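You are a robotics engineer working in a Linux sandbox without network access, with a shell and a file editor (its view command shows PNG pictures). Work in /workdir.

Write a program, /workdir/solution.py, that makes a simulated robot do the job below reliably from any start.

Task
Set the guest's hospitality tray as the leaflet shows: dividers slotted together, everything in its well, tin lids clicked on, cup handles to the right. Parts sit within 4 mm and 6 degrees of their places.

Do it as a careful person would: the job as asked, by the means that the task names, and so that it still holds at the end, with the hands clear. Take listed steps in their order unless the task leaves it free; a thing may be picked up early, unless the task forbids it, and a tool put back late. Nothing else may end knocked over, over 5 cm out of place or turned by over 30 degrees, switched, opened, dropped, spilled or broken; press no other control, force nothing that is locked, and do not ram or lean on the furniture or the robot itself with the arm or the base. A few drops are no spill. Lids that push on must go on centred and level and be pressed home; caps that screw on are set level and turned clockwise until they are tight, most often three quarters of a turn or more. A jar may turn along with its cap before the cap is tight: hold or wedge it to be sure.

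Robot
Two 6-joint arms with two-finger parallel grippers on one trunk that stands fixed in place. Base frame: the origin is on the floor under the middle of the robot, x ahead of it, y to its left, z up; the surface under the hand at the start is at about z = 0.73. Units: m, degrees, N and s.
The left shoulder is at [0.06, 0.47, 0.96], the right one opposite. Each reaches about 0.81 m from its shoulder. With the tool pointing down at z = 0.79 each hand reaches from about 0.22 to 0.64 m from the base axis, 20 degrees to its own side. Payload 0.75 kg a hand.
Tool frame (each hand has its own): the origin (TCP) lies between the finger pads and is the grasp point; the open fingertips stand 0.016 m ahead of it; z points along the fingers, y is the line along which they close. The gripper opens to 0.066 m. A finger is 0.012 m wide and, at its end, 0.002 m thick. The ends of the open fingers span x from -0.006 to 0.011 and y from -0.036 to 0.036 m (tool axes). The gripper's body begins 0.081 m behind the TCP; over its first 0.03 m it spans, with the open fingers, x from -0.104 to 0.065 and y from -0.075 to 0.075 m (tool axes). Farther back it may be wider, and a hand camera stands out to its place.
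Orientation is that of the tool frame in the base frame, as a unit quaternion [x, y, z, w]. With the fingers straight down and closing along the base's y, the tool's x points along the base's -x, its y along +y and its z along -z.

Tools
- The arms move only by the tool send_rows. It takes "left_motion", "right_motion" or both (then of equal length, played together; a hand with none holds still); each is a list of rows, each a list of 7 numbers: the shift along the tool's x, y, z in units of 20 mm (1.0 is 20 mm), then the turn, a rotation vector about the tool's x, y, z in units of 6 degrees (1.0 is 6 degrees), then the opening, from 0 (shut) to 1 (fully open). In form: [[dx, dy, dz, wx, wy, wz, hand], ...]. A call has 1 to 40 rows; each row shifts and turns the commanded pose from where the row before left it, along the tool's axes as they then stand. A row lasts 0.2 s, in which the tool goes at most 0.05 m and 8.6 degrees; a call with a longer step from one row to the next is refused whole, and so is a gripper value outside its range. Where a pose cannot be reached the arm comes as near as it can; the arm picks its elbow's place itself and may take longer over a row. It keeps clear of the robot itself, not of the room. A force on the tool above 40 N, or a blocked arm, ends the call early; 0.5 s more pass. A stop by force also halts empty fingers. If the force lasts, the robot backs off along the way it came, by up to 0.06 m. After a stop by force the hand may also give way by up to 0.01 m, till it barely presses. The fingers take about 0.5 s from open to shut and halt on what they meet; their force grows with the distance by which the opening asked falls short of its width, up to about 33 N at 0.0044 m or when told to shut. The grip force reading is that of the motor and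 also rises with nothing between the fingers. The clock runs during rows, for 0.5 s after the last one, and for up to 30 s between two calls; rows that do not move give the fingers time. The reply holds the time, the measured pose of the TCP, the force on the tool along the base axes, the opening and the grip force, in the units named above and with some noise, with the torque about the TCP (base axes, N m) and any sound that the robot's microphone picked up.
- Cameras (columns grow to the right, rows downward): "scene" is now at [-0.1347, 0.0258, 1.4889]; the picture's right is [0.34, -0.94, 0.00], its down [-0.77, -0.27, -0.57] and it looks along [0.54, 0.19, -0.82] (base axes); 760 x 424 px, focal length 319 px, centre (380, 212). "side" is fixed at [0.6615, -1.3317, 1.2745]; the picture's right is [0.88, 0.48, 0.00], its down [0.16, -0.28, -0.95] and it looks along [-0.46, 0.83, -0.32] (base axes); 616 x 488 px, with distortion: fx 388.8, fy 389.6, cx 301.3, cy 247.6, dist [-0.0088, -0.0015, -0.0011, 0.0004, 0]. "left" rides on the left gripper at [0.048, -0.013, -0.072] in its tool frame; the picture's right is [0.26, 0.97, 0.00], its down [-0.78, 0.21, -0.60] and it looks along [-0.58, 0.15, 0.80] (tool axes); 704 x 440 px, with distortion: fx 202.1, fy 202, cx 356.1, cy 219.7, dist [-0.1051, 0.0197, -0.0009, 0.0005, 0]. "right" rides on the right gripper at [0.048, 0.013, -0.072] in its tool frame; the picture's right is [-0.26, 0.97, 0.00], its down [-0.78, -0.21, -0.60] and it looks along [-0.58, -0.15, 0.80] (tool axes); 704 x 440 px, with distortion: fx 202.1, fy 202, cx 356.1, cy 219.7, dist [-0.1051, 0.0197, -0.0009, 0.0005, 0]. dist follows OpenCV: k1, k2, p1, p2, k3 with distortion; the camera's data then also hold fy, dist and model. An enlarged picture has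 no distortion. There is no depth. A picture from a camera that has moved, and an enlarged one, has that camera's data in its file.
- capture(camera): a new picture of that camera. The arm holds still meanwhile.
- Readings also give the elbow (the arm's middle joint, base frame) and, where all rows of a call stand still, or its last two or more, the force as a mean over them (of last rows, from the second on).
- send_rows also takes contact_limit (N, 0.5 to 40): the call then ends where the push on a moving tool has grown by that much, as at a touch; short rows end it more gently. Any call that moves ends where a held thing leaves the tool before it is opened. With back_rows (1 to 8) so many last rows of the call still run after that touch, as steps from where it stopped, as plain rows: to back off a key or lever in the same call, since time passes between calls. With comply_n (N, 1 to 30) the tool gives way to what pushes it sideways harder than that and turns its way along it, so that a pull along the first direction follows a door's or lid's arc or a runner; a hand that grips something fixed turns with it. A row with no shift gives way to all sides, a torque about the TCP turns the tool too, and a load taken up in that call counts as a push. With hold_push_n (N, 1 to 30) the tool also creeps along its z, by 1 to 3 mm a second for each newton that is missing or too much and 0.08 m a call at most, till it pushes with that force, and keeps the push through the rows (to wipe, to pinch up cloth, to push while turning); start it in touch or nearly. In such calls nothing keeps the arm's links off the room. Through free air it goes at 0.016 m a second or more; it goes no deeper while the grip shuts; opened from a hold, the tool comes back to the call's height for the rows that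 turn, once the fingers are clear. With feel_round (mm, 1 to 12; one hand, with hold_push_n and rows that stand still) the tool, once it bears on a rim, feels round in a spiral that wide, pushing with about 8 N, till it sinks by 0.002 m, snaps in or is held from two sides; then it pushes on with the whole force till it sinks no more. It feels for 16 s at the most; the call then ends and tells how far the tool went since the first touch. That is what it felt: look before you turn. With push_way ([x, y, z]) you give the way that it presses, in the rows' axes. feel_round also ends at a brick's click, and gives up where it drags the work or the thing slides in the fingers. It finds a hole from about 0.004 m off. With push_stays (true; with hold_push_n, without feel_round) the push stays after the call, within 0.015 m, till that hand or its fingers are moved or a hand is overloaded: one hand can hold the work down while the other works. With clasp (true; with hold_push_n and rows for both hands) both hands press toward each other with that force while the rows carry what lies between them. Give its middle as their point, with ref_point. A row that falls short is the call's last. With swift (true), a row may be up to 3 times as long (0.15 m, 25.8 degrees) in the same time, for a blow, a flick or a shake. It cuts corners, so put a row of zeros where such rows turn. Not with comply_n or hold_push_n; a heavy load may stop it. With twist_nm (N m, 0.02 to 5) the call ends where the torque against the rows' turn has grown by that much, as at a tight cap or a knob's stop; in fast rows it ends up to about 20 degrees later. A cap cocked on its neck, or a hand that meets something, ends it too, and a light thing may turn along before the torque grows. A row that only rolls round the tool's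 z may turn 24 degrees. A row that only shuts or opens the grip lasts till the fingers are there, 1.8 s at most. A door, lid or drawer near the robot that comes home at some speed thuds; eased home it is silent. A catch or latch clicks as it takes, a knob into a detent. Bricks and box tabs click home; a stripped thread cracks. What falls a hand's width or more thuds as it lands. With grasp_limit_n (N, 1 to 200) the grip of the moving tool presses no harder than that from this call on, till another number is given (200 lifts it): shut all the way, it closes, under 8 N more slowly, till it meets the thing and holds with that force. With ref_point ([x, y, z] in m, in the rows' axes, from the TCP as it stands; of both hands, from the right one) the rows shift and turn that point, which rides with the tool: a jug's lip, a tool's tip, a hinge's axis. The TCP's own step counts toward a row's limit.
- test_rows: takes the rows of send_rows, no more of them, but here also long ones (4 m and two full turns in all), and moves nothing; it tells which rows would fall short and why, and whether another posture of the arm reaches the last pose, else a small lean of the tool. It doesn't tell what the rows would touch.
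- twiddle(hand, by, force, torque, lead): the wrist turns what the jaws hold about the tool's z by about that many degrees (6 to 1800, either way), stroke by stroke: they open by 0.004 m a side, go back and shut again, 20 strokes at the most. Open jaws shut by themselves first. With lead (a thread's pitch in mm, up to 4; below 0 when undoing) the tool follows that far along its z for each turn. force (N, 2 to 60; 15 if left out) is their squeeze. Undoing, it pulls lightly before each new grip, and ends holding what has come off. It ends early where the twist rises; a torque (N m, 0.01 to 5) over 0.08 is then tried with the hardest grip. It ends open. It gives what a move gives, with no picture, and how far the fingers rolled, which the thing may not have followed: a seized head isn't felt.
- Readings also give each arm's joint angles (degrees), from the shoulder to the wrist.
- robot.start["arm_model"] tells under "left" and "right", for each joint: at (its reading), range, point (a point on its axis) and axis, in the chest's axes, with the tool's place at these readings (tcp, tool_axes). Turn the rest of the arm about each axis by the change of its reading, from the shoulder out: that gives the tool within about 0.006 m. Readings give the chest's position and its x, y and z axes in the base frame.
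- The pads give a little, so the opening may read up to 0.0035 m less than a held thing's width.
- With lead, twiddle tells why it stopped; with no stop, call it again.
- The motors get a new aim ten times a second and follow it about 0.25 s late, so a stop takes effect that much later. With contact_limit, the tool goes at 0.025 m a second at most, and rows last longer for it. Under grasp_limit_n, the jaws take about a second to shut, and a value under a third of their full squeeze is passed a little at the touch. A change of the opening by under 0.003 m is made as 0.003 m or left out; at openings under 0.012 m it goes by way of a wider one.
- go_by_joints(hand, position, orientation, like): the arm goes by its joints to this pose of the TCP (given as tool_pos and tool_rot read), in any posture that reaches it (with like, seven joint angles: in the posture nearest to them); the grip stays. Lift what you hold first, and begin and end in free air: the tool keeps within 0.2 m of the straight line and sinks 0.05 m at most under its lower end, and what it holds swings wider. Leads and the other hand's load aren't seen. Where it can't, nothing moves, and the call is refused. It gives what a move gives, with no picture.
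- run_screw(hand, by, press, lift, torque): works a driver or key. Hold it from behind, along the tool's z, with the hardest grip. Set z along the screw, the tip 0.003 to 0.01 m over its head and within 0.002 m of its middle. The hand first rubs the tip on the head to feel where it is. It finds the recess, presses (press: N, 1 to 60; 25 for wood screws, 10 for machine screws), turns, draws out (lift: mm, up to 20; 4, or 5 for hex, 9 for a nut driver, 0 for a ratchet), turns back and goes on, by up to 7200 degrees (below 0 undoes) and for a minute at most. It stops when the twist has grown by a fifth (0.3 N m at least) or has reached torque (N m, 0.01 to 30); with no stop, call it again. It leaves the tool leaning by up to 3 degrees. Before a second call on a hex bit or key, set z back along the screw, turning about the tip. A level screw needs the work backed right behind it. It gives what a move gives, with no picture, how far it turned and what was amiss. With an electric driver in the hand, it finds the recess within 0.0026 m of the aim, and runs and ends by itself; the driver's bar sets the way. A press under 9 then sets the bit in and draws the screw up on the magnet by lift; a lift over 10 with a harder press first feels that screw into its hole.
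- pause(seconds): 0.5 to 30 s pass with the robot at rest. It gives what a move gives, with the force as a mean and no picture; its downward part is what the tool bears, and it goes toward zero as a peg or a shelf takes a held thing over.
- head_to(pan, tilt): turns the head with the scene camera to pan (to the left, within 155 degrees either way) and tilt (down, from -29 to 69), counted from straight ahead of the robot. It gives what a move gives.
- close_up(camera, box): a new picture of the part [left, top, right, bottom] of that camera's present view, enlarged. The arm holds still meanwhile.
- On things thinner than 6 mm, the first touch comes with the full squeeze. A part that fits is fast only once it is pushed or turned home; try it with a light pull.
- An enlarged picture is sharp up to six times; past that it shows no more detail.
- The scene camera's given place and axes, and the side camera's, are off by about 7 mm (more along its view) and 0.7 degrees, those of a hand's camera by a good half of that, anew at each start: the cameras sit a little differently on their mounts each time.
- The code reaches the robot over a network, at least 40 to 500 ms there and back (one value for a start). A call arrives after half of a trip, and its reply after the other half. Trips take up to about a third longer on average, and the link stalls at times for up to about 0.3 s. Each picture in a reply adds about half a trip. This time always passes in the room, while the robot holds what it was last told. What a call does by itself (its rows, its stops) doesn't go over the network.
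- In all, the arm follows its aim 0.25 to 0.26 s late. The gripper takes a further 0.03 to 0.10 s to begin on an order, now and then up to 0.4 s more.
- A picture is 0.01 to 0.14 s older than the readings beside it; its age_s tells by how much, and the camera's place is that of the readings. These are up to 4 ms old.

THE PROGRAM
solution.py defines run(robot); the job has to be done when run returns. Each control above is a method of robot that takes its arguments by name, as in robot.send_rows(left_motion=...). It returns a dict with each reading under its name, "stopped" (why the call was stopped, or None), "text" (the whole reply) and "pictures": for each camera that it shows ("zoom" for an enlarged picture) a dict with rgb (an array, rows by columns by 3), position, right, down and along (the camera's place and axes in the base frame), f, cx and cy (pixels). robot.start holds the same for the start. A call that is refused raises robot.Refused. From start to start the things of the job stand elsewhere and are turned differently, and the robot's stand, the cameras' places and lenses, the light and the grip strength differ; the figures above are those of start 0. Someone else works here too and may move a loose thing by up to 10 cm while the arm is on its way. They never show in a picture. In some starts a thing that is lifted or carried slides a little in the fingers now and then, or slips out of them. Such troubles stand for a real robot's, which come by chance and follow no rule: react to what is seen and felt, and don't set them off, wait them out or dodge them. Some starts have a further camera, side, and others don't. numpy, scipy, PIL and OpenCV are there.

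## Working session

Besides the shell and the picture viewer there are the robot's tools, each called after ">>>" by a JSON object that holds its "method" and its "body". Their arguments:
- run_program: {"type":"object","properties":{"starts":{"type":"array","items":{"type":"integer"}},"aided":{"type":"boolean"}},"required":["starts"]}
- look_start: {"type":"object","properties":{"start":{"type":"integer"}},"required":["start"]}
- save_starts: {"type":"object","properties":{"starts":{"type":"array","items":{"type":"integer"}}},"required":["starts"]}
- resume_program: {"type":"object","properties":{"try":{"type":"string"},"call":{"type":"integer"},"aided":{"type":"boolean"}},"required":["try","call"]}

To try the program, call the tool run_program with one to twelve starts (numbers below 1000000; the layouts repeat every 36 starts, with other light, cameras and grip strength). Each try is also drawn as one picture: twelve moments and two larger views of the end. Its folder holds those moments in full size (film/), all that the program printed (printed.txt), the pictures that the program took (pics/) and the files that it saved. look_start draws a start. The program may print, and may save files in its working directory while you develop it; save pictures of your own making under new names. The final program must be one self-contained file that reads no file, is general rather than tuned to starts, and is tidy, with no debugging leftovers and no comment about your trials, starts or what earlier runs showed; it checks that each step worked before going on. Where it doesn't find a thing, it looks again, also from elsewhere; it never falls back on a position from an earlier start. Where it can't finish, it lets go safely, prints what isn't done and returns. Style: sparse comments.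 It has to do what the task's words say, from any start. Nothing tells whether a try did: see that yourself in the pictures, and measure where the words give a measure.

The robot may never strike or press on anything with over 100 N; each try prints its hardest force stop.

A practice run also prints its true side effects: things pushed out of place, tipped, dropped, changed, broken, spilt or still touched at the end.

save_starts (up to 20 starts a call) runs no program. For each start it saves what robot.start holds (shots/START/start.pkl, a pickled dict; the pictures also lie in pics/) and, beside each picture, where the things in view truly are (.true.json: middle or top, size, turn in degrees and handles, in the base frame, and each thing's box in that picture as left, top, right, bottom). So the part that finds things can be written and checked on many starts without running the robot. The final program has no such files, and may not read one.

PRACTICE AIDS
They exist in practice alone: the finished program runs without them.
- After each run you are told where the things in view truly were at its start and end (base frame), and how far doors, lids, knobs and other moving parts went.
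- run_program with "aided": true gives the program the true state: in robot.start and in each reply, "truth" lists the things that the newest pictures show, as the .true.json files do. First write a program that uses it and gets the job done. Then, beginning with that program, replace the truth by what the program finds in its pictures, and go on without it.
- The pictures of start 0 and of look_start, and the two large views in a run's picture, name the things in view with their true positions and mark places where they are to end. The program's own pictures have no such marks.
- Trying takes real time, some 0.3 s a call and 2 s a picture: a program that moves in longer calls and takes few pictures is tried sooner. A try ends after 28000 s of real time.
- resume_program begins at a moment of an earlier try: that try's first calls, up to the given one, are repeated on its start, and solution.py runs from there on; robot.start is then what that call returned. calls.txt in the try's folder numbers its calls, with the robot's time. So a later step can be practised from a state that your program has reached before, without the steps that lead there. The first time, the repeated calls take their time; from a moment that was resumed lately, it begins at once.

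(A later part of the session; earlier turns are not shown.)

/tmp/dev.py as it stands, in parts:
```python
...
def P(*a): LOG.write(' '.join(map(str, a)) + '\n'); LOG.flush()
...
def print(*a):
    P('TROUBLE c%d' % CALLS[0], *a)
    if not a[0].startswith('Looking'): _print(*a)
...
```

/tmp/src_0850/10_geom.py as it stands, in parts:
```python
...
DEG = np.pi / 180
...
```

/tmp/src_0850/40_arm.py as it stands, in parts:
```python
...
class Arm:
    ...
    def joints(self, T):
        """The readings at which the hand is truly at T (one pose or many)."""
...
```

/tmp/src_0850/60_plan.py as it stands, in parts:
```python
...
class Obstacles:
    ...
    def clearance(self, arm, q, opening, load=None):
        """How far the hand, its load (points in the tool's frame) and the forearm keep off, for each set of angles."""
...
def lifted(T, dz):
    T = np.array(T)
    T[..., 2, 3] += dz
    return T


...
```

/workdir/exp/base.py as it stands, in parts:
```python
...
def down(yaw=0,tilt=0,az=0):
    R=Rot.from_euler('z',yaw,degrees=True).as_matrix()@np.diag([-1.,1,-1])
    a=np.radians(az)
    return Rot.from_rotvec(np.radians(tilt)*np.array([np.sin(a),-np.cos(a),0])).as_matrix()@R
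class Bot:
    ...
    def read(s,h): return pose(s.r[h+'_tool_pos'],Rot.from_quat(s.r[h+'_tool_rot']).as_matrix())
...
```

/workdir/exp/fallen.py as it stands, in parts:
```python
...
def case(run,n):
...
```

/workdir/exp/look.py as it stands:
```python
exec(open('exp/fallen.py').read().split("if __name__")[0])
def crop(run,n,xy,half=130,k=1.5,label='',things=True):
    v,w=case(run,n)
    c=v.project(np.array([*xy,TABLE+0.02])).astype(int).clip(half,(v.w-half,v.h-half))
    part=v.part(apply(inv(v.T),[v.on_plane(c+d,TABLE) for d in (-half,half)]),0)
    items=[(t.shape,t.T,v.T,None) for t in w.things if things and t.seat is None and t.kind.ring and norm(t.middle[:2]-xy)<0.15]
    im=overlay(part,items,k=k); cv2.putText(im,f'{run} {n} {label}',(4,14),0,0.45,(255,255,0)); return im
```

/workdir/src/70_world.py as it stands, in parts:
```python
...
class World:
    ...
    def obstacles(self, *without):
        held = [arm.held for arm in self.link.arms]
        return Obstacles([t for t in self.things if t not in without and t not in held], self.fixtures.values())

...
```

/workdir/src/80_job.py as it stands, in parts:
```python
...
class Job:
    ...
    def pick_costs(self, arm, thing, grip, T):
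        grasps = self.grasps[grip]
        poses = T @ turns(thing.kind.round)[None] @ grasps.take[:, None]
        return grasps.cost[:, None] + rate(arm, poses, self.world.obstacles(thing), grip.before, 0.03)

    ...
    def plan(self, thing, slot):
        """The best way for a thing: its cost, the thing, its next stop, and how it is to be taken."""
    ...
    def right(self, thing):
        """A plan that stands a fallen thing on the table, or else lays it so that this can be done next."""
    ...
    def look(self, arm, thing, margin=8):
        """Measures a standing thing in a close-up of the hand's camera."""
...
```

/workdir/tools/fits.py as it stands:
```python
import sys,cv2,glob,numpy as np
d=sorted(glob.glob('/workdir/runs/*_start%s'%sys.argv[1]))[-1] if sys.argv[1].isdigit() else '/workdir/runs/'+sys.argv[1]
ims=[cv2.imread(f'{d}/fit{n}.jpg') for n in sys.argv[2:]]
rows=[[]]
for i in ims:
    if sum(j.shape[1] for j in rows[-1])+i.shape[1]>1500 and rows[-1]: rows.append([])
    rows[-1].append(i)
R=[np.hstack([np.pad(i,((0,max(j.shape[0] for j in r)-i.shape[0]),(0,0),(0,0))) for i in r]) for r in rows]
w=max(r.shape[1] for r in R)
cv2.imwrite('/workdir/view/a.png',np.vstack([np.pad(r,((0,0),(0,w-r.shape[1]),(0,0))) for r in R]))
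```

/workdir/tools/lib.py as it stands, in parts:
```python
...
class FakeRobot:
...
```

>>> {"method": "run_program", "body": {"starts": [4,5,10,13]}}

```text
start 4: the program ran to its end; ended at 1671 s after 1725 calls; force stops 0; side effects: none; picture: runs/043_start4/film.png
truly, at the start (base frame, m): hospitality tray middle [0.418, -0.076, 0.743], turned -89.0 degrees; long divider middle [0.594, -0.087, 0.751], turned -92.0 degrees; short divider middle [0.409, -0.292, 0.751], turned -1.0 degrees; strong coffee capsule middle [0.506, -0.517, 0.744], turned 43.0 degrees; strong coffee capsule middle [0.608, -0.305, 0.744], turned 171.0 degrees; mild coffee capsule middle [0.362, -0.555, 0.744], turned 20.0 degrees; mild coffee capsule middle [0.309, -0.384, 0.744], turned 93.0 degrees; milk portion middle [0.403, -0.46, 0.743], turned -5.0 degrees; milk portion middle [0.706, -0.365, 0.743], turned 58.0 degrees; green tea tin middle [0.669, -0.443, 0.76], turned -164.0 degrees; breakfast tea tin middle [0.527, -0.351, 0.76], turned -89.0 degrees; sugar bowl middle [0.579, 0.259, 0.753], turned 8.0 degrees; sugar bowl lid middle [0.593, 0.399, 0.744], turned -140.0 degrees; saucer middle [0.331, 0.235, 0.74], turned -90.0 degrees; coffee cup middle [0.455, 0.157, 0.758], turned 9.0 degrees; saucer middle [0.339, 0.397, 0.74], turned 29.0 degrees
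truly, at the end (base frame, m): hospitality tray middle [0.418, -0.075, 0.743], turned -89.0 degrees; long divider middle [0.432, -0.075, 0.755], turned -89.0 degrees; short divider middle [0.42, -0.157, 0.755], turned 1.0 degrees; strong coffee capsule middle [0.506, -0.517, 0.744], turned 43.0 degrees; strong coffee capsule middle [0.608, -0.305, 0.744], turned 171.0 degrees; mild coffee capsule middle [0.362, -0.555, 0.744], turned 20.0 degrees; mild coffee capsule middle [0.309, -0.384, 0.744], turned 93.0 degrees; milk portion middle [0.403, -0.46, 0.743], turned -5.0 degrees; milk portion middle [0.706, -0.365, 0.743], turned 58.0 degrees; green tea tin middle [0.477, -0.061, 0.768], turned -124.0 degrees; breakfast tea tin middle [0.527, -0.351, 0.76], turned -89.0 degrees; sugar bowl middle [0.48, -0.202, 0.761], turned -21.0 degrees; sugar bowl lid middle [0.593, 0.399, 0.744], turned -140.0 degrees; saucer middle [0.37, 0.039, 0.748], turned -115.0 degrees; coffee cup middle [0.455, 0.157, 0.758], turned 9.0 degrees; saucer middle [0.339, 0.397, 0.74], turned 29.0 degrees
Not done: strong capsule, strong capsule, mild capsule, mild capsule, milk, milk, red tin, red lid, sugar lid, saucer, cup, bottle, bottle

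start 5: the program ran to its end; ended at 1192 s after 1236 calls; force stops 0; side effects: none; picture: runs/043_start5/film.png
truly, at the start (base frame, m): hospitality tray middle [0.436, 0.009, 0.743], turned -89.0 degrees; long divider middle [0.583, 0.025, 0.751], turned -90.0 degrees; short divider middle [0.402, -0.214, 0.751], turned -1.0 degrees; strong coffee capsule middle [0.349, -0.462, 0.744], turned 61.0 degrees; strong coffee capsule middle [0.607, -0.438, 0.744], turned 120.0 degrees; mild coffee capsule middle [0.641, -0.311, 0.744], turned -136.0 degrees; mild coffee capsule middle [0.273, -0.432, 0.744], turned 155.0 degrees; milk portion middle [0.358, -0.323, 0.743], turned -141.0 degrees; milk portion middle [0.662, -0.229, 0.743], turned -151.0 degrees; green tea tin middle [0.532, -0.36, 0.76], turned -78.0 degrees; breakfast tea tin middle [0.529, -0.276, 0.76], turned -98.0 degrees; sugar bowl middle [0.634, 0.444, 0.753], turned 84.0 degrees; sugar bowl lid middle [0.545, 0.469, 0.744], turned 177.0 degrees; saucer middle [0.332, 0.292, 0.74], turned -90.0 degrees; coffee cup middle [0.514, 0.265, 0.758], turned 1.0 degrees; saucer middle [0.33, 0.529, 0.74], turned 173.0 degrees
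truly, at the end (base frame, m): hospitality tray middle [0.436, 0.009, 0.743], turned -89.0 degrees; long divider middle [0.45, 0.01, 0.755], turned -89.0 degrees; short divider middle [0.437, -0.073, 0.755], turned 1.0 degrees; strong coffee capsule middle [0.349, -0.462, 0.744], turned 61.0 degrees; strong coffee capsule middle [0.607, -0.438, 0.744], turned 120.0 degrees; mild coffee capsule middle [0.641, -0.311, 0.744], turned -136.0 degrees; mild coffee capsule middle [0.273, -0.432, 0.744], turned 155.0 degrees; milk portion middle [0.358, -0.323, 0.743], turned -141.0 degrees; milk portion middle [0.662, -0.229, 0.743], turned -151.0 degrees; green tea tin middle [0.495, 0.024, 0.768], turned -68.0 degrees; breakfast tea tin middle [0.529, -0.276, 0.76], turned -98.0 degrees; sugar bowl middle [0.498, -0.117, 0.761], turned 104.0 degrees; sugar bowl lid middle [0.545, 0.469, 0.744], turned 177.0 degrees; saucer middle [0.332, 0.292, 0.74], turned -90.0 degrees; coffee cup middle [0.519, 0.258, 0.758], turned 9.0 degrees; saucer middle [0.389, 0.123, 0.748], turned 52.0 degrees
Not done: strong capsule, strong capsule, mild capsule, mild capsule, milk, milk, red tin, red lid, sugar lid, saucer, cup

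start 10: the program ran to its end; ended at 740 s after 756 calls; force stops 0; side effects: none; picture: runs/043_start10/film.png
truly, at the start (base frame, m): hospitality tray middle [0.445, 0.077, 0.743], turned -88.0 degrees; long divider middle [0.628, 0.041, 0.751], turned -81.0 degrees; short divider middle [0.489, -0.156, 0.751], turned -5.0 degrees; strong coffee capsule middle [0.372, -0.231, 0.744], turned -22.0 degrees; strong coffee capsule middle [0.463, -0.337, 0.744], turned -151.0 degrees; mild coffee capsule middle [0.693, -0.257, 0.744], turned -103.0 degrees; mild coffee capsule middle [0.364, -0.348, 0.744], turned -53.0 degrees; milk portion middle [0.31, -0.42, 0.743], turned 129.0 degrees; milk portion middle [0.464, -0.398, 0.743], turned 34.0 degrees; green tea tin middle [0.579, -0.312, 0.76], turned -116.0 degrees; breakfast tea tin middle [0.615, -0.208, 0.76], turned -95.0 degrees; sugar bowl middle [0.655, 0.438, 0.753], turned 115.0 degrees; sugar bowl lid middle [0.616, 0.55, 0.744], turned -78.0 degrees; saucer middle [0.375, 0.372, 0.74], turned -93.0 degrees; coffee cup middle [0.53, 0.31, 0.758], turned 10.0 degrees; saucer middle [0.4, 0.551, 0.74], turned -78.0 degrees
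truly, at the end (base frame, m): hospitality tray middle [0.445, 0.077, 0.743], turned -88.0 degrees; long divider middle [0.459, 0.077, 0.755], turned -88.0 degrees; short divider middle [0.448, -0.005, 0.755], turned 1.0 degrees; strong coffee capsule middle [0.372, -0.231, 0.744], turned -22.0 degrees; strong coffee capsule middle [0.463, -0.337, 0.744], turned -151.0 degrees; mild coffee capsule middle [0.693, -0.257, 0.744], turned -103.0 degrees; mild coffee capsule middle [0.364, -0.348, 0.744], turned -53.0 degrees; milk portion middle [0.31, -0.42, 0.743], turned 129.0 degrees; milk portion middle [0.464, -0.398, 0.743], turned 34.0 degrees; green tea tin middle [0.503, 0.091, 0.768], turned -164.0 degrees; breakfast tea tin middle [0.615, -0.208, 0.76], turned -95.0 degrees; sugar bowl middle [0.507, -0.05, 0.761], turned 127.0 degrees; sugar bowl lid middle [0.616, 0.55, 0.744], turned -78.0 degrees; saucer middle [0.374, 0.372, 0.74], turned -93.0 degrees; coffee cup middle [0.53, 0.31, 0.758], turned 10.0 degrees; saucer middle [0.398, 0.191, 0.748], turned 161.0 degrees
Not done: strong capsule, strong capsule, mild capsule, mild capsule, milk, milk, red tin, red lid, sugar lid, saucer, cup

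start 13: the program ran to its end; ended at 1467 s after 1549 calls; force stops 0; side effects: none; picture: runs/043_start13/film.png
truly, at the start (base frame, m): hospitality tray middle [0.361, 0.018, 0.743], turned -91.0 degrees; long divider middle [0.535, 0.005, 0.751], turned -79.0 degrees; short divider middle [0.363, -0.207, 0.751], turned 0.0 degrees; strong coffee capsule middle [0.33, -0.3, 0.744], turned -81.0 degrees; strong coffee capsule middle [0.29, -0.396, 0.744], turned 69.0 degrees; mild coffee capsule middle [0.376, -0.426, 0.744], turned -150.0 degrees; mild coffee capsule middle [0.273, -0.262, 0.744], turned -146.0 degrees; milk portion middle [0.4, -0.355, 0.743], turned -119.0 degrees; milk portion middle [0.622, -0.273, 0.743], turned 15.0 degrees; green tea tin middle [0.466, -0.357, 0.76], turned -105.0 degrees; breakfast tea tin middle [0.478, -0.252, 0.76], turned -91.0 degrees; sugar bowl middle [0.532, 0.451, 0.753], turned -135.0 degrees; sugar bowl lid middle [0.411, 0.497, 0.744], turned -172.0 degrees; saucer middle [0.294, 0.288, 0.74], turned -75.0 degrees; coffee cup middle [0.431, 0.265, 0.758], turned 4.0 degrees; saucer middle [0.248, 0.476, 0.74], turned 117.0 degrees
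truly, at the end (base frame, m): hospitality tray middle [0.361, 0.017, 0.743], turned -91.0 degrees; long divider middle [0.375, 0.017, 0.755], turned -91.0 degrees; short divider middle [0.36, -0.064, 0.755], turned -1.0 degrees; strong coffee capsule middle [0.33, -0.3, 0.744], turned -81.0 degrees; strong coffee capsule middle [0.29, -0.396, 0.744], turned 69.0 degrees; mild coffee capsule middle [0.376, -0.426, 0.744], turned -150.0 degrees; mild coffee capsule middle [0.273, -0.262, 0.744], turned -146.0 degrees; milk portion middle [0.4, -0.355, 0.743], turned -119.0 degrees; milk portion middle [0.622, -0.273, 0.743], turned 15.0 degrees; green tea tin middle [0.421, 0.03, 0.768], turned -77.0 degrees; breakfast tea tin middle [0.478, -0.252, 0.76], turned -91.0 degrees; sugar bowl middle [0.418, -0.111, 0.761], turned 106.0 degrees; sugar bowl lid middle [0.411, 0.497, 0.744], turned -172.0 degrees; saucer middle [0.294, 0.288, 0.74], turned -75.0 degrees; coffee cup middle [0.391, 0.273, 0.758], turned 19.0 degrees; saucer middle [0.318, 0.134, 0.748], turned -27.0 degrees
Not done: strong capsule, strong capsule, mild capsule, mild capsule, milk, milk, red tin, red lid, sugar lid, saucer, cup, cup, bottle
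```

```bash
cd /workdir; for s in 4 5 10 13; do echo == $s; grep -E "^DROP|TROUBLE|FALLEN.* 0\.[4-9]|PLACED|^PICK|^PUT|!!" runs/043_start$s/out.txt | cut -c1-150 | awk '/^DROP/{f=1} f' | grep -v "^PUT.*tilt 0$" | head -48; done
```

```text
== 4
DROP c599 sugar bowl row 15 of 17 [375.29  34.74 768.22] w 0.0
TROUBLE c599 Looking again: test drop.
  FALLEN c613 sugar bowl 0.91 [375.2   34.73 758.54] tilt 0
PICK c620 sugar bowl right [374.38  34.57 737.86] w66 grasp [ 1.06  1.26 46.22] lean 6 q [59. 70. 35. -3. 69. 11.]
  PLACED c669 sugar bowl [-0.95  0.8  -0.66 80.09] tilt 0.1 t 618
PICK c669 green lid right [ 378.07 -383.22  730.25] w61 grasp [ 1.43  0.83 19.72] lean 6 q [ 15.  34. 118.   3.  22. -18.]
  PLACED c731 green lid [ -0.43  -0.05   0.1  100.36] tilt 0.3 t 674
PICK c731 saucer left [333.25 232.86 730.03] w16 grasp [-24.5  -48.43  26.58] lean 50 q [-67.  59.  82.  37.  78. -58.]
  PLACED c781 saucer [ 0.95 -1.08 -0.34 -0.  ] tilt 0.1 t 726
PICK c789 cup left [485.03 239.41 730.33] w66 grasp [ 2.5  0.  54. ] lean 0 q [-28.  50.  74.  -1.  55. -26.]
DROP c819 cup row 16 of 20 [374.25  34.34 813.71] w 0.0
TROUBLE c819 Looking again: test drop.
  FALLEN c834 cup 0.81 [363.16  29.17 775.13] tilt 63
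PICK c840 cup right [382.61  46.38 760.96] w66 grasp [ 3.65  4.35 52.17] lean 26 q [  52.   60.   58.   27.   55. -170.]
TROUBLE c868 Looking again: the cup is not to be seen in the fingers.
TROUBLE c881 Looking again: the cup cannot be put down as it is held.
PUTBACK c902
  FALLEN c912 cup 0.82 [372.24  38.29 774.59] tilt 76
PICK c918 cup left [394.77  55.54 765.57] w66 grasp [-1.83  0.   54.18] lean 47 q [-72.  73.  43.  44.  85.  52.]
  MISPLACED c990 cup [ 0.35 -0.48 -0.36 59.63] tilt 0.1 t 986
PICK c990 cup left [372.82  37.33 744.85] w66 grasp [ 2.5  0.  54. ] lean 0 q [-54.  58.  56.  -1.  66. -23.]
  PLACED c1043 cup [ 1.22 -0.73 -0.13 -0.94] tilt 0.0 t 1035
PICK c1043 bottle left [592.16 150.76 730.06] w44 grasp [ -0.08   0.05 157.38] lean 18 q [-31.  57.  41.  -1.  63.  -0.]
DROP c1066 bottle row 7 of 12 [482.18  -1.58 791.82] w 0.0
TROUBLE c1066 Looking again: test drop.
  FALLEN c1080 bottle 0.80 [611.75  58.55 770.74] tilt 76
PICK c1087 bottle left [535.11  56.69 752.76] w66 grasp [-6.93  4.   64.5 ] lean 33 q [-32.  74.  36. -28.  45. -13.]
PUT c1118 bottle [-324.16 -113.4    26.52] tilt 75
  MISPLACED c1138 bottle [-1.09 -0.6  -2.85  3.98] tilt 89.1 t 1140
PICK c1141 bottle left [303.38 249.07 752.88] w66 grasp [-6.45  3.72 65.85] lean 10 q [-46.  45.  91.   1.  53.  13.]
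PUT c1162 bottle [-386.99  -52.01   27.09] tilt 90
  MISPLACED c1186 bottle [ 1.52 -1.93 -2.56 -0.25] tilt 89.7 t 1184
PICK c1193 bottle left [360.4  306.75 754.53] w66 grasp [-3.22  3.83 68.72] lean 38 q [-25.  66.  59.  -7.  93.  10.]
TROUBLE c1424 Looking again: the bottle does not go in.
PUTBACK c1448
  FALLEN c1457 bottle 0.82 [424.65 266.43 756.1 ] tilt 92
PICK c1460 bottle left [358.69 305.02 755.49] w66 grasp [-3.83  3.22 68.72] lean 38 q [-25.  66.  58.  -8.  93.  10.]
TROUBLE c1685 Looking again: the bottle does not go in.
PUTBACK c1709
  FALLEN c1718 bottle 0.83 [431.42 268.26 748.58] tilt 91
TROUBLE c1718 GAVE UP bottle
TROUBLE c1718 GAVE UP bottle
  FALLEN c1725 bottle 0.81 [430.23 267.77 750.04] tilt 91
TROUBLE c1725 Not done: strong capsule, strong capsule, mild capsule, mild capsule, milk, milk, red tin, red lid, sugar lid, saucer, cup, bottle, bott
== 5
DROP c835 cup row 7 of 17 [468.17 237.24 811.17] w 0.0
TROUBLE c835 Looking again: test drop.
  FALLEN c849 cup 0.83 [482.81 384.25 751.68] tilt 85
  FALLEN c856 cup 0.64 [478.1  381.74 757.86] tilt 86
PICK c856 cup left [496.24 360.52 755.86] w66 grasp [-4.92 -2.84 52.17] lean 48 q [  11.   55.   88.  -47.   69. -104.]
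TROUBLE c888 Looking again: the cup cannot be put down as it is held.
PUTBACK c917
  FALLEN c926 cup 0.73 [487.7  380.12 750.09] tilt 85
  FALLEN c933 cup 0.71 [481.76 377.29 757.37] tilt 83
PICK c933 cup left [504.47 365.79 750.83] w66 grasp [-7.   -2.55 49.85] lean 18 q [  -3.   45.   91.  -19.   54. -138.]
PUT c963 cup [-333.25   30.68   42.36] tilt 82
TROUBLE c987 Looking again: the cup is not where it was.
  FALLEN c1000 cup 0.79 [487.93 358.97 757.42] tilt 87
PICK c1007 cup left [472.05 336.71 754.4 ] w66 grasp [-2.52 -0.92 53.94] lean 57 q [ 10.  63.  76. -53.  78.   6.]
  PLACED c1067 cup [ 0.7   1.52 -0.69 -0.74] tilt 0.1 t 1039
PICK c1067 bottle left [390.19 406.57 729.99] w44 grasp [  1.63  -0.29 157.22] lean 6 q [-11.  11. 115.   1.  49.  -3.]
   !! 1092 send_rows stopped in row 1 (left hand): the held thing left the tool; the commanded pose is now the measured one []
DROP c1094 bottle row 23 of 32 [388.68 405.46 755.09] w 0.0
TROUBLE c1094 Looking again: test drop.
PICK c1109 bottle left [388.73 406.8  730.02] w44 grasp [  1.63  -0.29 157.22] lean 6 q [-11.  11. 115.   1.  49.  -3.]
  PLACED c1161 bottle [-0.41 -0.19  1.06 63.14] tilt 0.3 t 1126
PICK c1161 bottle left [689.17 334.09 730.25] w44 grasp [ -0.09   0.02 157.38] lean 18 q [-12.  62.  33.   2.  68.  -4.]
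  PLACED c1223 bottle [ 1.34  1.22  0.74 58.73] tilt 0.3 t 1180
TROUBLE c1236 Not done: strong capsule, strong capsule, mild capsule, mild capsule, milk, milk, red tin, red lid, sugar lid, saucer, cup
== 10
DROP c291 sugar bowl row 37 of 39 [501.8  -54.71 772.77] w 0.0
TROUBLE c291 Looking again: test drop.
  PLACED c310 sugar bowl [ 0.66 -0.04  0.02  0.  ] tilt 0.1 t 317
PICK c310 green lid right [ 507.06 -228.95  730.1 ] w61 grasp [ 1.46 -4.01 18.71] lean 48 q [  12.   68.   61.   50.   70. -125.]
  PLACED c373 green lid [ 0.1  -0.87 -0.09 30.08] tilt 0.2 t 371
PICK c373 saucer left [389.81 547.51 729.94] w16 grasp [53.89 -6.46 26.58] lean 50 q [  5.  74.  48.  13. 107. -73.]
  PLACED c427 saucer [ 1.35 -0.52 -0.81 -0.  ] tilt 0.4 t 426
PICK c436 cup left [504.44 416.21 730.  ] w66 grasp [ 2.46 -0.43 54.  ] lean 0 q [-7. 47. 81.  1. 52. 53.]
DROP c460 cup row 10 of 15 [387.35 188.52 798.22] w 0.0
TROUBLE c460 Looking again: test drop.
  FALLEN c474 cup 0.81 [462.18 343.1  751.12] tilt 86
PICK c480 cup left [461.01 312.89 753.85] w66 grasp [-2.52 -0.92 53.94] lean 51 q [  7.  56.  89. -55.  66. -57.]
  MISPLACED c536 cup [  0.97   1.52  -0.16 -50.14] tilt 0.1 t 546
PICK c536 cup left [389.23 187.32 745.03] w66 grasp [ 2.35  0.86 54.  ] lean 0 q [-40.  42.  86.   1.  51.  83.]
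  PLACED c581 cup [ 0.23  1.95 -0.38 -0.31] tilt 0.1 t 585
PICK c581 bottle left [617.87 353.39 730.24] w44 grasp [  1.63  -0.29 157.22] lean 6 q [-12.  59.  37.   1.  78.   3.]
DROP c609 bottle row 6 of 16 [572.   262.43 797.48] w 0.0
TROUBLE c609 Looking again: test drop.
PICK c623 bottle left [611.68 338.29 730.23] w44 grasp [  1.63  -0.29 157.22] lean 6 q [-14.  58.  38.   2.  78.   1.]
  PLACED c679 bottle [-0.25 -0.56  1.09 69.37] tilt 0.2 t 675
PICK c679 bottle left [748.03 366.38 730.3 ] w44 grasp [ -2.64   0.47 156.94] lean 36 q [-8. 70. 23. -0. 51.  7.]
  PLACED c743 bottle [ 1.17  1.91  0.28 59.36] tilt 0.2 t 729
TROUBLE c756 Not done: strong capsule, strong capsule, mild capsule, mild capsule, milk, milk, red tin, red lid, sugar lid, saucer, cup
== 13
DROP c286 sugar bowl row 39 of 43 [ 417.67 -121.72  812.27] w 0.0
TROUBLE c286 Looking again: test drop.
  PLACED c311 sugar bowl [-0.45 -0.17  0.43 -0.  ] tilt 0.1 t 305
PICK c311 green lid right [ 400.27 -282.07  730.14] w61 grasp [ 0.6   0.5  19.84] lean 12 q [ 29.  39. 108.   3.  23. -16.]
  PLACED c374 green lid [ -0.56   0.28  -0.16 109.51] tilt 0.2 t 359
PICK c374 saucer left [246.69 468.47 730.02] w16 grasp [45.95 29.99 26.5 ] lean 54 q [ 18.  54.  98. -12.  81. -96.]
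  PLACED c433 saucer [ 1.18 -1.27 -0.41 -0.  ] tilt 0.3 t 418
TROUBLE c438 Looking again: the milk has been moved.
TROUBLE c458 Looking again: the milk has been moved.
TROUBLE c477 Looking again: the milk has been moved.
TROUBLE c497 Looking again: the milk has been moved.
PICK c517 cup left [412.27 358.21 730.36] w66 grasp [ 2.5  0.  54. ] lean 0 q [-16.  35. 105.  -2.  40. -34.]
DROP c536 cup row 19 of 23 [316.37 125.93 810.28] w 0.0
TROUBLE c536 Looking again: test drop.
  FALLEN c550 cup 0.82 [312.46 121.1  774.69] tilt 64
TROUBLE c554 Looking again: the cup is out of reach.
  FALLEN c569 cup 0.80 [312.7  121.15 774.35] tilt 64
TROUBLE c573 Looking again: the cup is out of reach.
  FALLEN c588 cup 0.80 [312.52 121.11 774.57] tilt 64
TROUBLE c588 GAVE UP cup
PICK c588 bottle left [550.37 245.31 730.07] w44 grasp [  2.35  -0.86 157.  ] lean 0 q [-23.  52.  49.  -2.  78.  -4.]
  PLACED c645 bottle [ 1.47  0.74  0.89 60.  ] tilt 0.2 t 668
PICK c645 bottle left [632.14 531.44 730.28] w44 grasp [  1.63   0.29 157.22] lean 6 q [ 7. 58. 40. -1. 77. -3.]
DROP c676 bottle row 12 of 18 [475.53 194.69 774.2 ] w 0.0
TROUBLE c676 Looking again: test drop.
  FALLEN c690 cup 0.82 [313.13 121.01 773.27] tilt 63
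  FALLEN c690 bottle 0.80 [474.13 221.67 742.35] tilt 90
PICK c693 bottle left [541.83 224.37 754.87] w66 grasp [ 7.    2.55 65.85] lean 18 q [-27.  46.  91. -18.  27. 159.]
PUT c729 bottle [-381.88   22.14   27.44] tilt 90
  MISPLACED c753 bottle [ 4.11 -0.74 -3.89 -0.08] tilt 90.0 t 781
  FALLEN c756 bottle 0.73 [459.66 357.32 753.11] tilt 90
PICK c756 bottle left [389.13 390.28 753.03] w66 grasp [-4.7   1.71 68.72] lean 36 q [-18.  64.  61.   5.  90.   3.]
TROUBLE c983 Looking again: the bottle does not go in.
PUTBACK c1010
  FALLEN c1019 cup 0.83 [312.84 120.92 773.93] tilt 63
  FALLEN c1019 bottle 0.82 [463.66 359.21 749.92] tilt 91
  FALLEN c1022 bottle 0.60 [462.55 358.33 752.38] tilt 90
PICK c1022 bottle left [391.46 391.12 752.66] w66 grasp [-4.7   1.71 68.72] lean 36 q [-18.  64.  61.   6.  90.   3.]
TROUBLE c1164 Looking again: the bottle does not go in.
PUTBACK c1184
  FALLEN c1193 cup 0.83 [312.78 120.92 774.07] tilt 63
  FALLEN c1193 bottle 0.82 [467.38 364.68 749.4 ] tilt 91
PICK c1196 bottle left [394.99 396.98 752.04] w66 grasp [-4.33  2.5  68.72] lean 36 q [-14.  65.  59.   1.  92.  11.]
TROUBLE c1330 Looking again: the bottle does not go in.
PUTBACK c1359
  FALLEN c1368 cup 0.83 [312.88 120.93 773.91] tilt 63
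  FALLEN c1368 bottle 0.84 [467.69 364.7  749.66] tilt 91
PICK c1371 bottle left [395.   396.64 752.58] w66 grasp [-4.33  2.5  68.72] lean 36 q [-14.  65.  59.   0.  92.  11.]
```

```bash
cd /workdir; awk '/c43[3-9]/' runs/043_start13/out.txt | cut -c1-150 | tail -22; echo; awk '/^PICK c756/{f=1} f' runs/043_start13/out.txt | grep -v "check\|drift" | cut -c1-160 | head -48
```

```text
     fit114 c433 saucer   m0.87 n451 d [-1.34 -1.19 -0.41 -0.06  0.27  0.01] sd [0.14 0.27 0.19]
  PLACED c433 saucer [ 1.18 -1.27 -0.41 -0.  ] tilt 0.3 t 418
   travel c435 left [389.24 407.01 815.98] err [ 0.08  0.65  0.72  0.23 -0.01 -0.07]
    check c437 milk f202 m0.05 n38 [-0.11  0.02 -0.03 -0.   -0.   -0.  ]
     fit115 c438 milk     m0.29 n19 d [-0.58  1.36 -2.35  0.01  0.   -0.  ] sd [0.8  2.88 0.56]
    check c438 milk f666 m0.29 n65 [-0.58  1.36 -2.35  0.01  0.   -0.  ]
TROUBLE c438 Looking again: the milk has been moved.
    grip c439 w 66.1 f 0.0

PICK c756 bottle left [389.13 390.28 753.03] w66 grasp [-4.7   1.71 68.72] lean 36 q [-18.  64.  61.   5.  90.   3.]
   travel c758 left [450.3  358.74 841.98] err [-0.19  0.54 -0.51  0.05 -0.04  0.33]
   travel c762 left [450.3  358.74 812.6 ] err [-0.48  0.39  0.78 -0.06 -0.13  0.2 ]
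     fit469 c763 bottle   m0.68 n193 d [-1.76 -1.04  0.96 -0.01  0.23  0.06] sd [0.16 0.24 0.46]
     fit470 c763 bottle   m0.77 n217 d [-1.42 -0.88  0.51 -0.16 -0.36 -0.38] sd [0.15 0.22 0.56]
    straight c767 err [ 0.13 -1.31 -0.24 -0.21 -0.16  0.05] F [-7.1  2.8  2.2] w 66.1
     fit471 c768 bottle   m0.70 n217 d [-0.04 -0.28 -0.3   0.16 -0.1  -0.17] sd [0.14 0.18 0.34]
    lower c776 err [-0.56  0.04 -0.48  0.27 -0.44 -0.41]
    grip c778 w 52.4 f 33.2
    straight c781 err [-0.37  0.51 -1.07  0.06  0.12 -0.13] F [12.4 -4.2 -6.8] w 52.4
     fit472 c782 bottle   m0.74 n181 d [ 0.05 -0.04  1.56 -0.03 -0.06  0.13] sd [0.11 0.17 0.28]
  HELD [ 0.87  0.11 -1.29  0.08 -0.06 -0.11] w 52.4
PUT c782 bottle [-140.     59.25    7.55] tilt 0
   travel c785 left [423.69 153.06 836.67] err [-1.4   1.68 -3.16  0.54  0.18 -0.57]
     fit473 c787 bottle   m0.60 n312 d [ 0.21  0.23 -0.34  0.46 -0.3   0.01] sd [0.24 0.3  0.1 ]
     fit474 c787 bottle   m0.61 n313 d [ 0.25  0.13 -0.4   0.52 -0.35 -0.03] sd [0.26 0.31 0.1 ]
     fit475 c787 tray     m0.90 n290 d [ 0.3  -0.55  0.25 -0.04 -0.01 -0.01] sd [0.16 0.26 0.49]
    look_down c787 thing-goal [-1.7   3.02 26.7 ] tilt 1.1 w 52.4
    straight c788 err [ 0.99  2.36 -1.58  0.55 -0.26 -0.09] F [-7.1  2.4  0.8] w 52.4
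    lower c790 err [-0.34  0.11 -0.76  0.42 -0.29 -0.3 ]
     fit476 c792 bottle   m0.60 n311 d [-0.01  0.05 -0.    0.01  0.    0.  ] sd [0.26 0.28 0.1 ]
     fit477 c792 bottle   m0.61 n315 d [-0.03  0.11 -0.    0.03  0.    0.01] sd [0.28 0.3  0.1 ]
     fit478 c792 tray     m0.89 n286 d [ 0.02 -0.48  0.21 -0.02  0.    0.03] sd [0.16 0.26 0.45]
    look_down c792 thing-goal [-0.32  0.67  9.52] tilt 0.6 w 52.4
    lower c799 err [ 0.32  0.11 -1.41  0.27 -0.89 -0.61]
    push c806 5 at [421.83 149.87 741.04] F [ 3.8 -2.4 12.9]
    sink c806 err [-0.02  0.04  3.46  0.48 -0.63 -0.25] F [ 3.8 -2.4 12.9]
     fit479 c809 bottle   m0.67 n303 d [-0.13 -0.11 -0.01 -0.12  0.13 -0.01] sd [0.27 0.29 0.09]
     fit480 c809 tray     m0.87 n262 d [-0.05 -0.15  0.24 -0.04 -0.06 -0.02] sd [0.19 0.44 0.95]
    look_down c809 thing-goal [-0.1   0.27  3.42] tilt 0.6 w 52.4
    straight c811 err [ 0.62  1.59 -3.49  0.44 -0.21 -0.04] F [ 3.5 -1.  -7.4] w 52.1
    lower c817 err [0.04 1.18 0.48 0.65 0.31 0.4 ]
     fit481 c819 bottle   m0.58 n301 d [-0.02 -0.05 -0.02 -0.01  0.02 -0.02] sd [0.28 0.3  0.11]
     fit482 c819 bottle   m0.58 n303 d [ 1.08  1.    0.27  0.53 -0.46  0.03] sd [0.26 0.33 0.12]
     fit483 c819 tray     m0.88 n280 d [-0.27  0.07 -0.09 -0.   -0.   -0.04] sd [0.15 0.26 0.45]
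    look_down c819 thing-goal [ 1.29  1.95 11.29] tilt 1.2 w 52.1
    lower c826 err [-0.51  0.62 -1.41  0.24 -0.35 -0.43]
    push c832 5 at [422.91 149.47 741.47] F [ 2.5 -1.8 12.2]
    sink c832 err [ 1.14 -0.16  3.91  0.27 -0.33  0.31] F [ 2.5 -1.8 12.2]
     fit484 c835 bottle   m0.64 n294 d [ 0.07  0.13 -0.02  0.2  -0.14 -0.01] sd [0.32 0.38 0.11]
     fit485 c835 tray     m0.86 n259 d [ 0.15 -0.14  0.44 -0.04 -0.05  0.02] sd [0.19 0.44 0.94]
    look_down c835 thing-goal [ 0.81 -0.12  3.6 ] tilt 0.6 w 52.1
    straight c837 err [-1.2   1.06 -4.22  0.24  0.35 -0.01] F [11.1 -3.9 -8. ] w 52.1
    lower c843 err [ 0.44 -0.14 -0.83 -0.26 -0.39 -0.33]
     fit486 c845 bottle   m0.58 n303 d [ 0.09  0.06 -0.01  0.05 -0.05  0.02] sd [0.26 0.31 0.11]
     fit487 c845 bottle   m0.60 n312 d [-0.04  0.45 -1.17  1.52 -0.64  0.32] sd [0.28 0.26 0.1 ]
     fit488 c845 tray     m0.91 n286 d [ 0.28 -0.08  0.01 -0.02 -0.02  0.  ] sd [0.15 0.25 0.44]
    look_down c845 thing-goal [-0.26  0.18  8.45] tilt 1.6 w 52.1
```

```bash
cd /workdir; awk '/^PICK c1193/{f=1} f' runs/043_start4/out.txt | grep -A3 "sink c" | grep "look_down" | head -8; awk '/^PICK c840/{f=1} /PUTBACK/{f=0} f' runs/043_start4/out.txt | grep -v "check\|drift" | cut -c1-150 | tail -14; awk '/^PICK c856/{f=1} /PUTBACK/{f=0} f' runs/043_start5/out.txt | grep -v "check\|drift" | cut -c1-150 | tail -10;  awk '/^PUT c963/{f=1} /TROUBLE/{f=0} f' runs/043_start5/out.txt | grep -v "check\|drift" | cut -c1-150 | tail -6; python tools/fits.py 043_start13 115
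```

```text
    look_down c1251 thing-goal [ 0.37 -0.91  3.85] tilt 0.3 w 52.5
    look_down c1276 thing-goal [-0.07 -1.36  4.05] tilt 0.7 w 52.1
    look_down c1300 thing-goal [ 0.11 -1.2   4.06] tilt 0.6 w 52.1
    look_down c1320 thing-goal [ 1.13 -0.72  4.54] tilt 0.4 w 52.1
    look_down c1344 thing-goal [-0.01 -0.24  4.75] tilt 1.2 w 52.1
    look_down c1372 thing-goal [1.23 0.45 4.49] tilt 0.5 w 52.5
    look_down c1398 thing-goal [0.63 0.79 4.17] tilt 0.9 w 52.5
    look_down c1424 thing-goal [-0.31  0.    4.31] tilt 0.5 w 52.5
     fit318 c868 cup      m0.25 n93 d [ 2.93  1.02 -0.39 -0.17 -0.19 -0.58] sd [0.22 0.2  0.24]
     fit319 c868 cup      m0.31 n130 d [  8.43   1.32   8.81   9.66 -15.29  -8.02] sd [0.29 0.32 0.8 ]
TROUBLE c868 Looking again: the cup is not to be seen in the fingers.
    straight c871 err [ 0.26 -1.58 -2.05 -0.4  -0.05 -0.24] F [-0.6 -1.4 -5.8] w 56.8
   travel c874 right [ 260.  -700.1 1029.9] err [ 0.43 -0.3   0.2  -0.26  0.08  0.06]
SURVEY c881 missing ['cup'] open [2, 3, 4]
PUT c881 cup [-116.    -44.75   15.25] tilt 0
TROUBLE c881 Looking again: the cup cannot be put down as it is held.
   travel c883 right [351.67  14.72 813.9 ] err [-0.79 -1.55 -3.41 -0.5   0.28 -0.16]
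    lower c890 err [ 0.16 -0.44  0.31 -0.45 -0.44  0.18]
    push c897 5 at [383.53  46.82 762.9 ] F [ 4.9  8.3 13. ]
    sink c897 err [ 0.76  0.73  4.31 -0.17 -0.8   0.33] F [ 4.9  8.3 13. ]
    grip c899 w 64.7 f 0.1
    straight c902 err [ 0.08 -0.22 -0.26 -0.09 -0.    0.38] F [-1.4 -1.4 -5. ] w 64.7
PUT c888 cup [-475.88   17.65    0.  ] tilt 0
TROUBLE c888 Looking again: the cup cannot be put down as it is held.
    straight c893 err [-0.88  1.15 -1.57  0.08  0.33  0.07] F [ 8.2  1.4 -6.2] w 55.8
   travel c895 left [472.11 406.58 797.35] err [-1.34 -0.24 -1.57 -0.03 -0.05 -0.12]
    lower c901 err [-0.34  0.28 -0.27 -0.5  -0.2   0.08]
    push c907 5 at [493.71 360.36 756.32] F [ 0.8 -1.2  8. ]
    push c911 5 at [496.07 360.06 756.6 ] F [ 4.1 -0.2 14.3]
    sink c911 err [ 0.82 -0.53  4.83 -0.45 -0.64  0.33] F [ 4.1 -0.2 14.3]
    grip c913 w 65.2 f 0.0
    straight c917 err [ 0.17  0.27 -0.86 -0.01  0.01 -0.24] F [-1.2 -0.2 -4.2] w 65.2
    grip c982 w 64.4 f 0.2
    straight c985 err [ 0.08 -0.13 -0.32 -0.16 -0.09  0.03] F [-0.3  0.7 -5. ] w 64.4
     fit464 c986 tray     m0.00 n0 d [0. 0. 0. 0. 0. 0.] sd [1.04 0.75 0.95]
     fit465 c986 tray     m0.00 n0 d [0. 0. 0. 0. 0. 0.] sd [6.09 6.05 1.08]
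     fit466 c987 cup      m0.34 n134 d [-1.15 -2.42 -0.71 -2.77  2.07 -0.2 ] sd [0.17 0.17 0.57]
     fit467 c987 cup      m0.37 n148 d [-1.03 -2.46 -0.92 -2.88  2.25 -0.41] sd [0.13 0.15 0.61]
```

View /workdir/view/a.png

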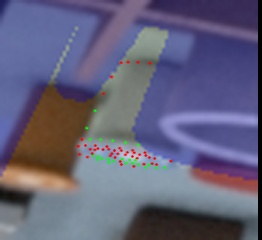

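```bash
cd /workdir; python - <<'EOF'
import cv2,numpy as np
ims=[cv2.imread(f'runs/{r}/fit{n}.jpg') for r,n in (('043_start4',317),('043_start4',318),('043_start4',319),('043_start5',467))]
ims=[cv2.resize(i,None,fx=420/i.shape[0],fy=420/i.shape[0],interpolation=cv2.INTER_AREA) for i in ims]
w=max(sum(i.shape[1] for i in r) for r in (ims[:2],ims[2:]))
cv2.imwrite('view/a.png',np.vstack([np.pad(np.hstack(r),((0,0),(0,w-np.hstack(r).shape[1]),(0,0))) for r in (ims[:2],ims[2:])]))
EOF
awk '/^PICK c840/{f=1} /TROUBLE/{f=0} f' runs/043_start4/out.txt | grep -v "check\|drift" | cut -c1-150;  awk '/^PICK c856/{f=1} /TROUBLE/{f=0} f' runs/043_start5/out.txt | grep -v "check\|drift" | cut -c1-150 | tail -7
```

```text
PICK c840 cup right [382.61  46.38 760.96] w66 grasp [ 3.65  4.35 52.17] lean 26 q [  52.   60.   58.   27.   55. -170.]
   travel c842 left [ 260.   699.9 1029.9] err [ 0.42 -0.48  0.55 -0.04  0.06 -0.28]
   travel c844 right [360.17  -1.65 846.66] err [ 0.36 -0.   -0.45 -0.16 -0.11 -0.25]
     fit314 c845 cup      m0.52 n218 d [ 0.79 -0.57 -0.81 -1.86 -1.5   1.28] sd [0.17 0.11 0.27]
     fit315 c845 cup      m0.50 n214 d [ 1.15 -2.03  0.98  9.35  2.32 -8.11] sd [0.19 0.17 0.3 ]
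    straight c848 err [ 1.72  0.34  0.26  0.16 -0.43 -0.07] F [-7.1 -9.6  1.7] w 66.0
     fit316 c849 cup      m0.52 n299 d [-0.26 -0.1   0.06 -0.07  0.    0.05] sd [0.12 0.08 0.17]
     fit317 c849 cup      m0.49 n290 d [ 0.   -0.94  1.65 -0.43 -2.66 -0.16] sd [0.1  0.1  0.17]
    lower c862 err [ 0.4   0.78  0.61  1.1  -0.68 -0.55]
    grip c864 w 56.8 f 22.1
    straight c867 err [ 2.27  1.61  4.36  0.48 -0.57 -0.07] F [ 7.   9.2 -4.8] w 56.8
     fit318 c868 cup      m0.25 n93 d [ 2.93  1.02 -0.39 -0.17 -0.19 -0.58] sd [0.22 0.2  0.24]
     fit319 c868 cup      m0.31 n130 d [  8.43   1.32   8.81   9.66 -15.29  -8.02] sd [0.29 0.32 0.8 ]
    lower c882 err [ 5.16  3.49  7.28  0.33 -0.94  0.31]
    grip c884 w 56.2 f 22.6
    straight c887 err [-1.94  1.03 -2.11  0.24  0.54 -0.13] F [ 7.2  0.9 -6. ] w 55.8
     fit346 c888 cup      m0.22 n51 d [-4.82 -0.35 -2.59  1.37  1.5  -2.72] sd [0.25 0.45 0.23]
     fit347 c888 cup      m0.55 n128 d [-5.47 -6.16  0.1  -7.87 -6.93  0.12] sd [0.18 0.12 0.19]
  HELD [-1.75  6.14  5.2  -3.41  7.8   6.13] w 55.8
PUT c888 cup [-475.88   17.65    0.  ] tilt 0
```

View /workdir/view/a.png

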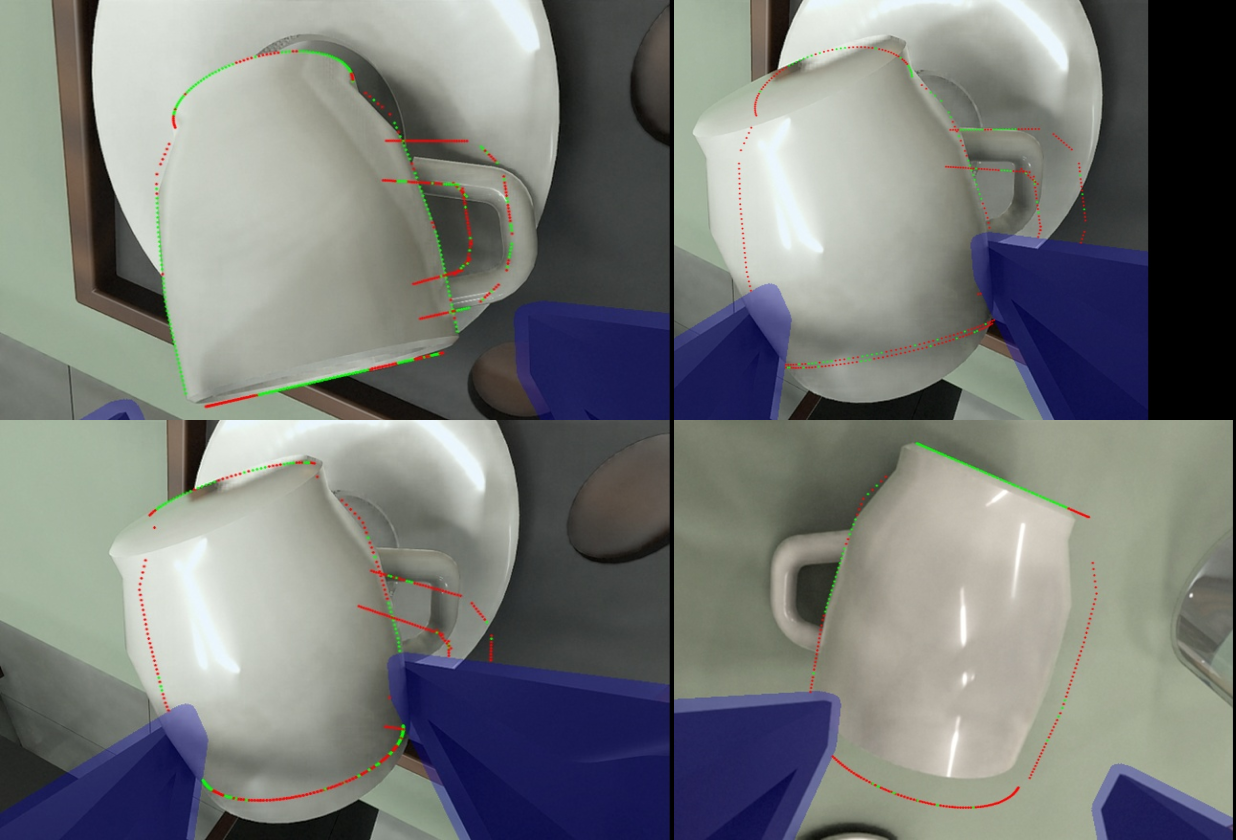

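```bash
cd /workdir; cat > exp/c7.py <<'EOF'
exec(open('exp/look.py').read())
def setup(run,n):
    v,w=case(run,n); job=Job(FakeRobot(int(run.split('start')[1]))); job.world=w; w.link=job.link
    pts=np.vstack([w.tray.points,*(t.middle for t in w.things)]); w.ground=cv2.convexHull(pts[:,:2].astype(np.float32))
    return job,w,v
if __name__=='__main__':
  for run,n in (('043_start13',569),('042_start13',495),('043_start4',834)):
    job,w,v=setup(run,n)
    t=[t for t in w.things if t.kind.name=='cup' and t.fallen][0]
    print(run,'axis',t.T[:3,2].round(2),'handle',t.T[:3,0].round(2))
    for arm in job.link.arms:
      for grip in t.kind.lying:
        g=job.grasps[grip]; P=t.T@g.take; q=arm.joints(P)
        room=np.minimum(arm.room(q),arm.room(arm.joints(lifted(P,0.03)))+DEG); down=P[:,2,2]<-np.cos(64*DEG)
        clear=w.obstacles(t).clearance(arm,q,grip.before)
        ok=(room>0)&down
        print(arm.name,grip.height,len(P),'down',down.sum(),'reach',ok.sum(),'clear',np.sort(clear[ok])[::-1][:5]*1000, 'puts',np.isfinite(job.pick_costs(arm,t,grip,t.T)).sum())
    slot=[s for s in w.slots if s.kind is t.kind][0]; slot.base.thing=[x for x in w.things if x.kind.name=='saucer' and x.seat is not None][0]
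    t0=time.time(); print('plan %.1f right %.1f'%(job.plan(t,slot)[0],job.right(t)[0]),'%.0f s'%(time.time()-t0))
EOF
python exp/c7.py
```

```text
043_start13 axis [-0.54 -0.71  0.44] handle [ 0.63 -0.69 -0.36]
left 0.046 352 down 140 reach 105 clear [7.7798 7.4148 7.373  7.3678 7.1481] puts 14
right 0.046 352 down 140 reach 46 clear [7.1481 6.9826 4.5234 2.5518 0.2614] puts 4
plan 5.8 right 5.6 1 s
042_start13 axis [-0.59 -0.67  0.45] handle [-0.79  0.37 -0.48]
left 0.046 352 down 147 reach 20 clear [8.5077 8.2562 8.2179 8.0835 8.0294] puts 10
right 0.046 352 down 147 reach 39 clear [8.5077 8.2562 8.2179 8.0835 8.0294] puts 8
plan 11.6 right 6.5 1 s
043_start4 axis [-0.66 -0.6   0.45] handle [ 0.49 -0.8  -0.35]
left 0.046 352 down 143 reach 71 clear [8.6623 8.532  8.2915 8.205  8.1924] puts 27
right 0.046 352 down 143 reach 59 clear [8.6623 8.2915 8.1924 8.0188 7.9521] puts 16
plan 3.0 right 2.7 1 s
```

```bash
cd /workdir; awk '/^SURVEY c550/{f=1} /^PICK c588/{f=0} f' runs/043_start13/out.txt | grep -v "check\|drift" | cut -c1-150 | head -24; grep -n "HANDLE" dev/*.py | cut -c1-260
```

```text
SURVEY c550 missing [] open [2, 3, 4]
   travel c552 left [269.55 176.02 843.29] err [ 0.18  0.14 -0.32 -0.24  0.15  0.48]
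   travel c553 left [269.55 176.02 822.88] err [-1.19 -0.88  0.49 -0.12  0.32 -0.29]
     fit182 c554 cup      m0.79 n181 d [ 0.52 -0.11 -1.59 -1.18  0.38 -0.71] sd [0.23 0.22 0.2 ]
     fit183 c554 cup      m0.77 n178 d [-0.03  0.02  0.   -0.01  0.01  0.01] sd [0.2  0.2  0.18]
  HANDLE c554 support 0.36 turned 14
TROUBLE c554 Looking again: the cup is out of reach.
    grip c555 w 66.1 f 0.1
    straight c559 err [ 1.26  0.41  0.65 -0.02 -0.25 -0.33] F [-0.8  0.2 -6.6] w 66.1
   travel c562 left [ 259.9  700.  1029.9] err [ 0.53 -0.44  0.03  0.07 -0.11 -0.07]
  FALLEN c569 cup 0.80 [312.7  121.15 774.35] tilt 64
SURVEY c569 missing [] open [2, 3, 4]
   travel c571 left [269.79 176.07 842.97] err [ 0.62  0.75 -0.23  0.19  0.12  0.18]
   travel c572 left [269.79 176.07 822.54] err [-0.35 -0.51  0.71  0.12  0.15 -0.03]
     fit234 c573 cup      m0.80 n183 d [ 0.09 -0.45 -0.97 -1.48  0.46 -0.78] sd [0.22 0.21 0.2 ]
     fit235 c573 cup      m0.80 n183 d [-0.01  0.   -0.   -0.    0.    0.  ] sd [0.18 0.19 0.18]
  HANDLE c573 support 0.36 turned 14
TROUBLE c573 Looking again: the cup is out of reach.
    grip c574 w 66.1 f 0.0
    straight c578 err [ 0.48  0.03  0.55  0.01 -0.18  0.16] F [-0.2 -0.5 -6.2] w 66.1
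   travel c581 left [ 259.9  700.  1029.9] err [ 0.32  0.24 -0.52  0.33  0.1  -0.42]
  FALLEN c588 cup 0.80 [312.52 121.11 774.57] tilt 64
SURVEY c588 missing [] open [2, 3, 4]
TROUBLE c588 GAVE UP cup
dev/full.py:7:    if not SURVEYING[0]: P('  HANDLE c%d support %.2f turned %.0f' % (CALLS[0], r, wrap(yaw_of(cup.T) - y) / DEG))
```

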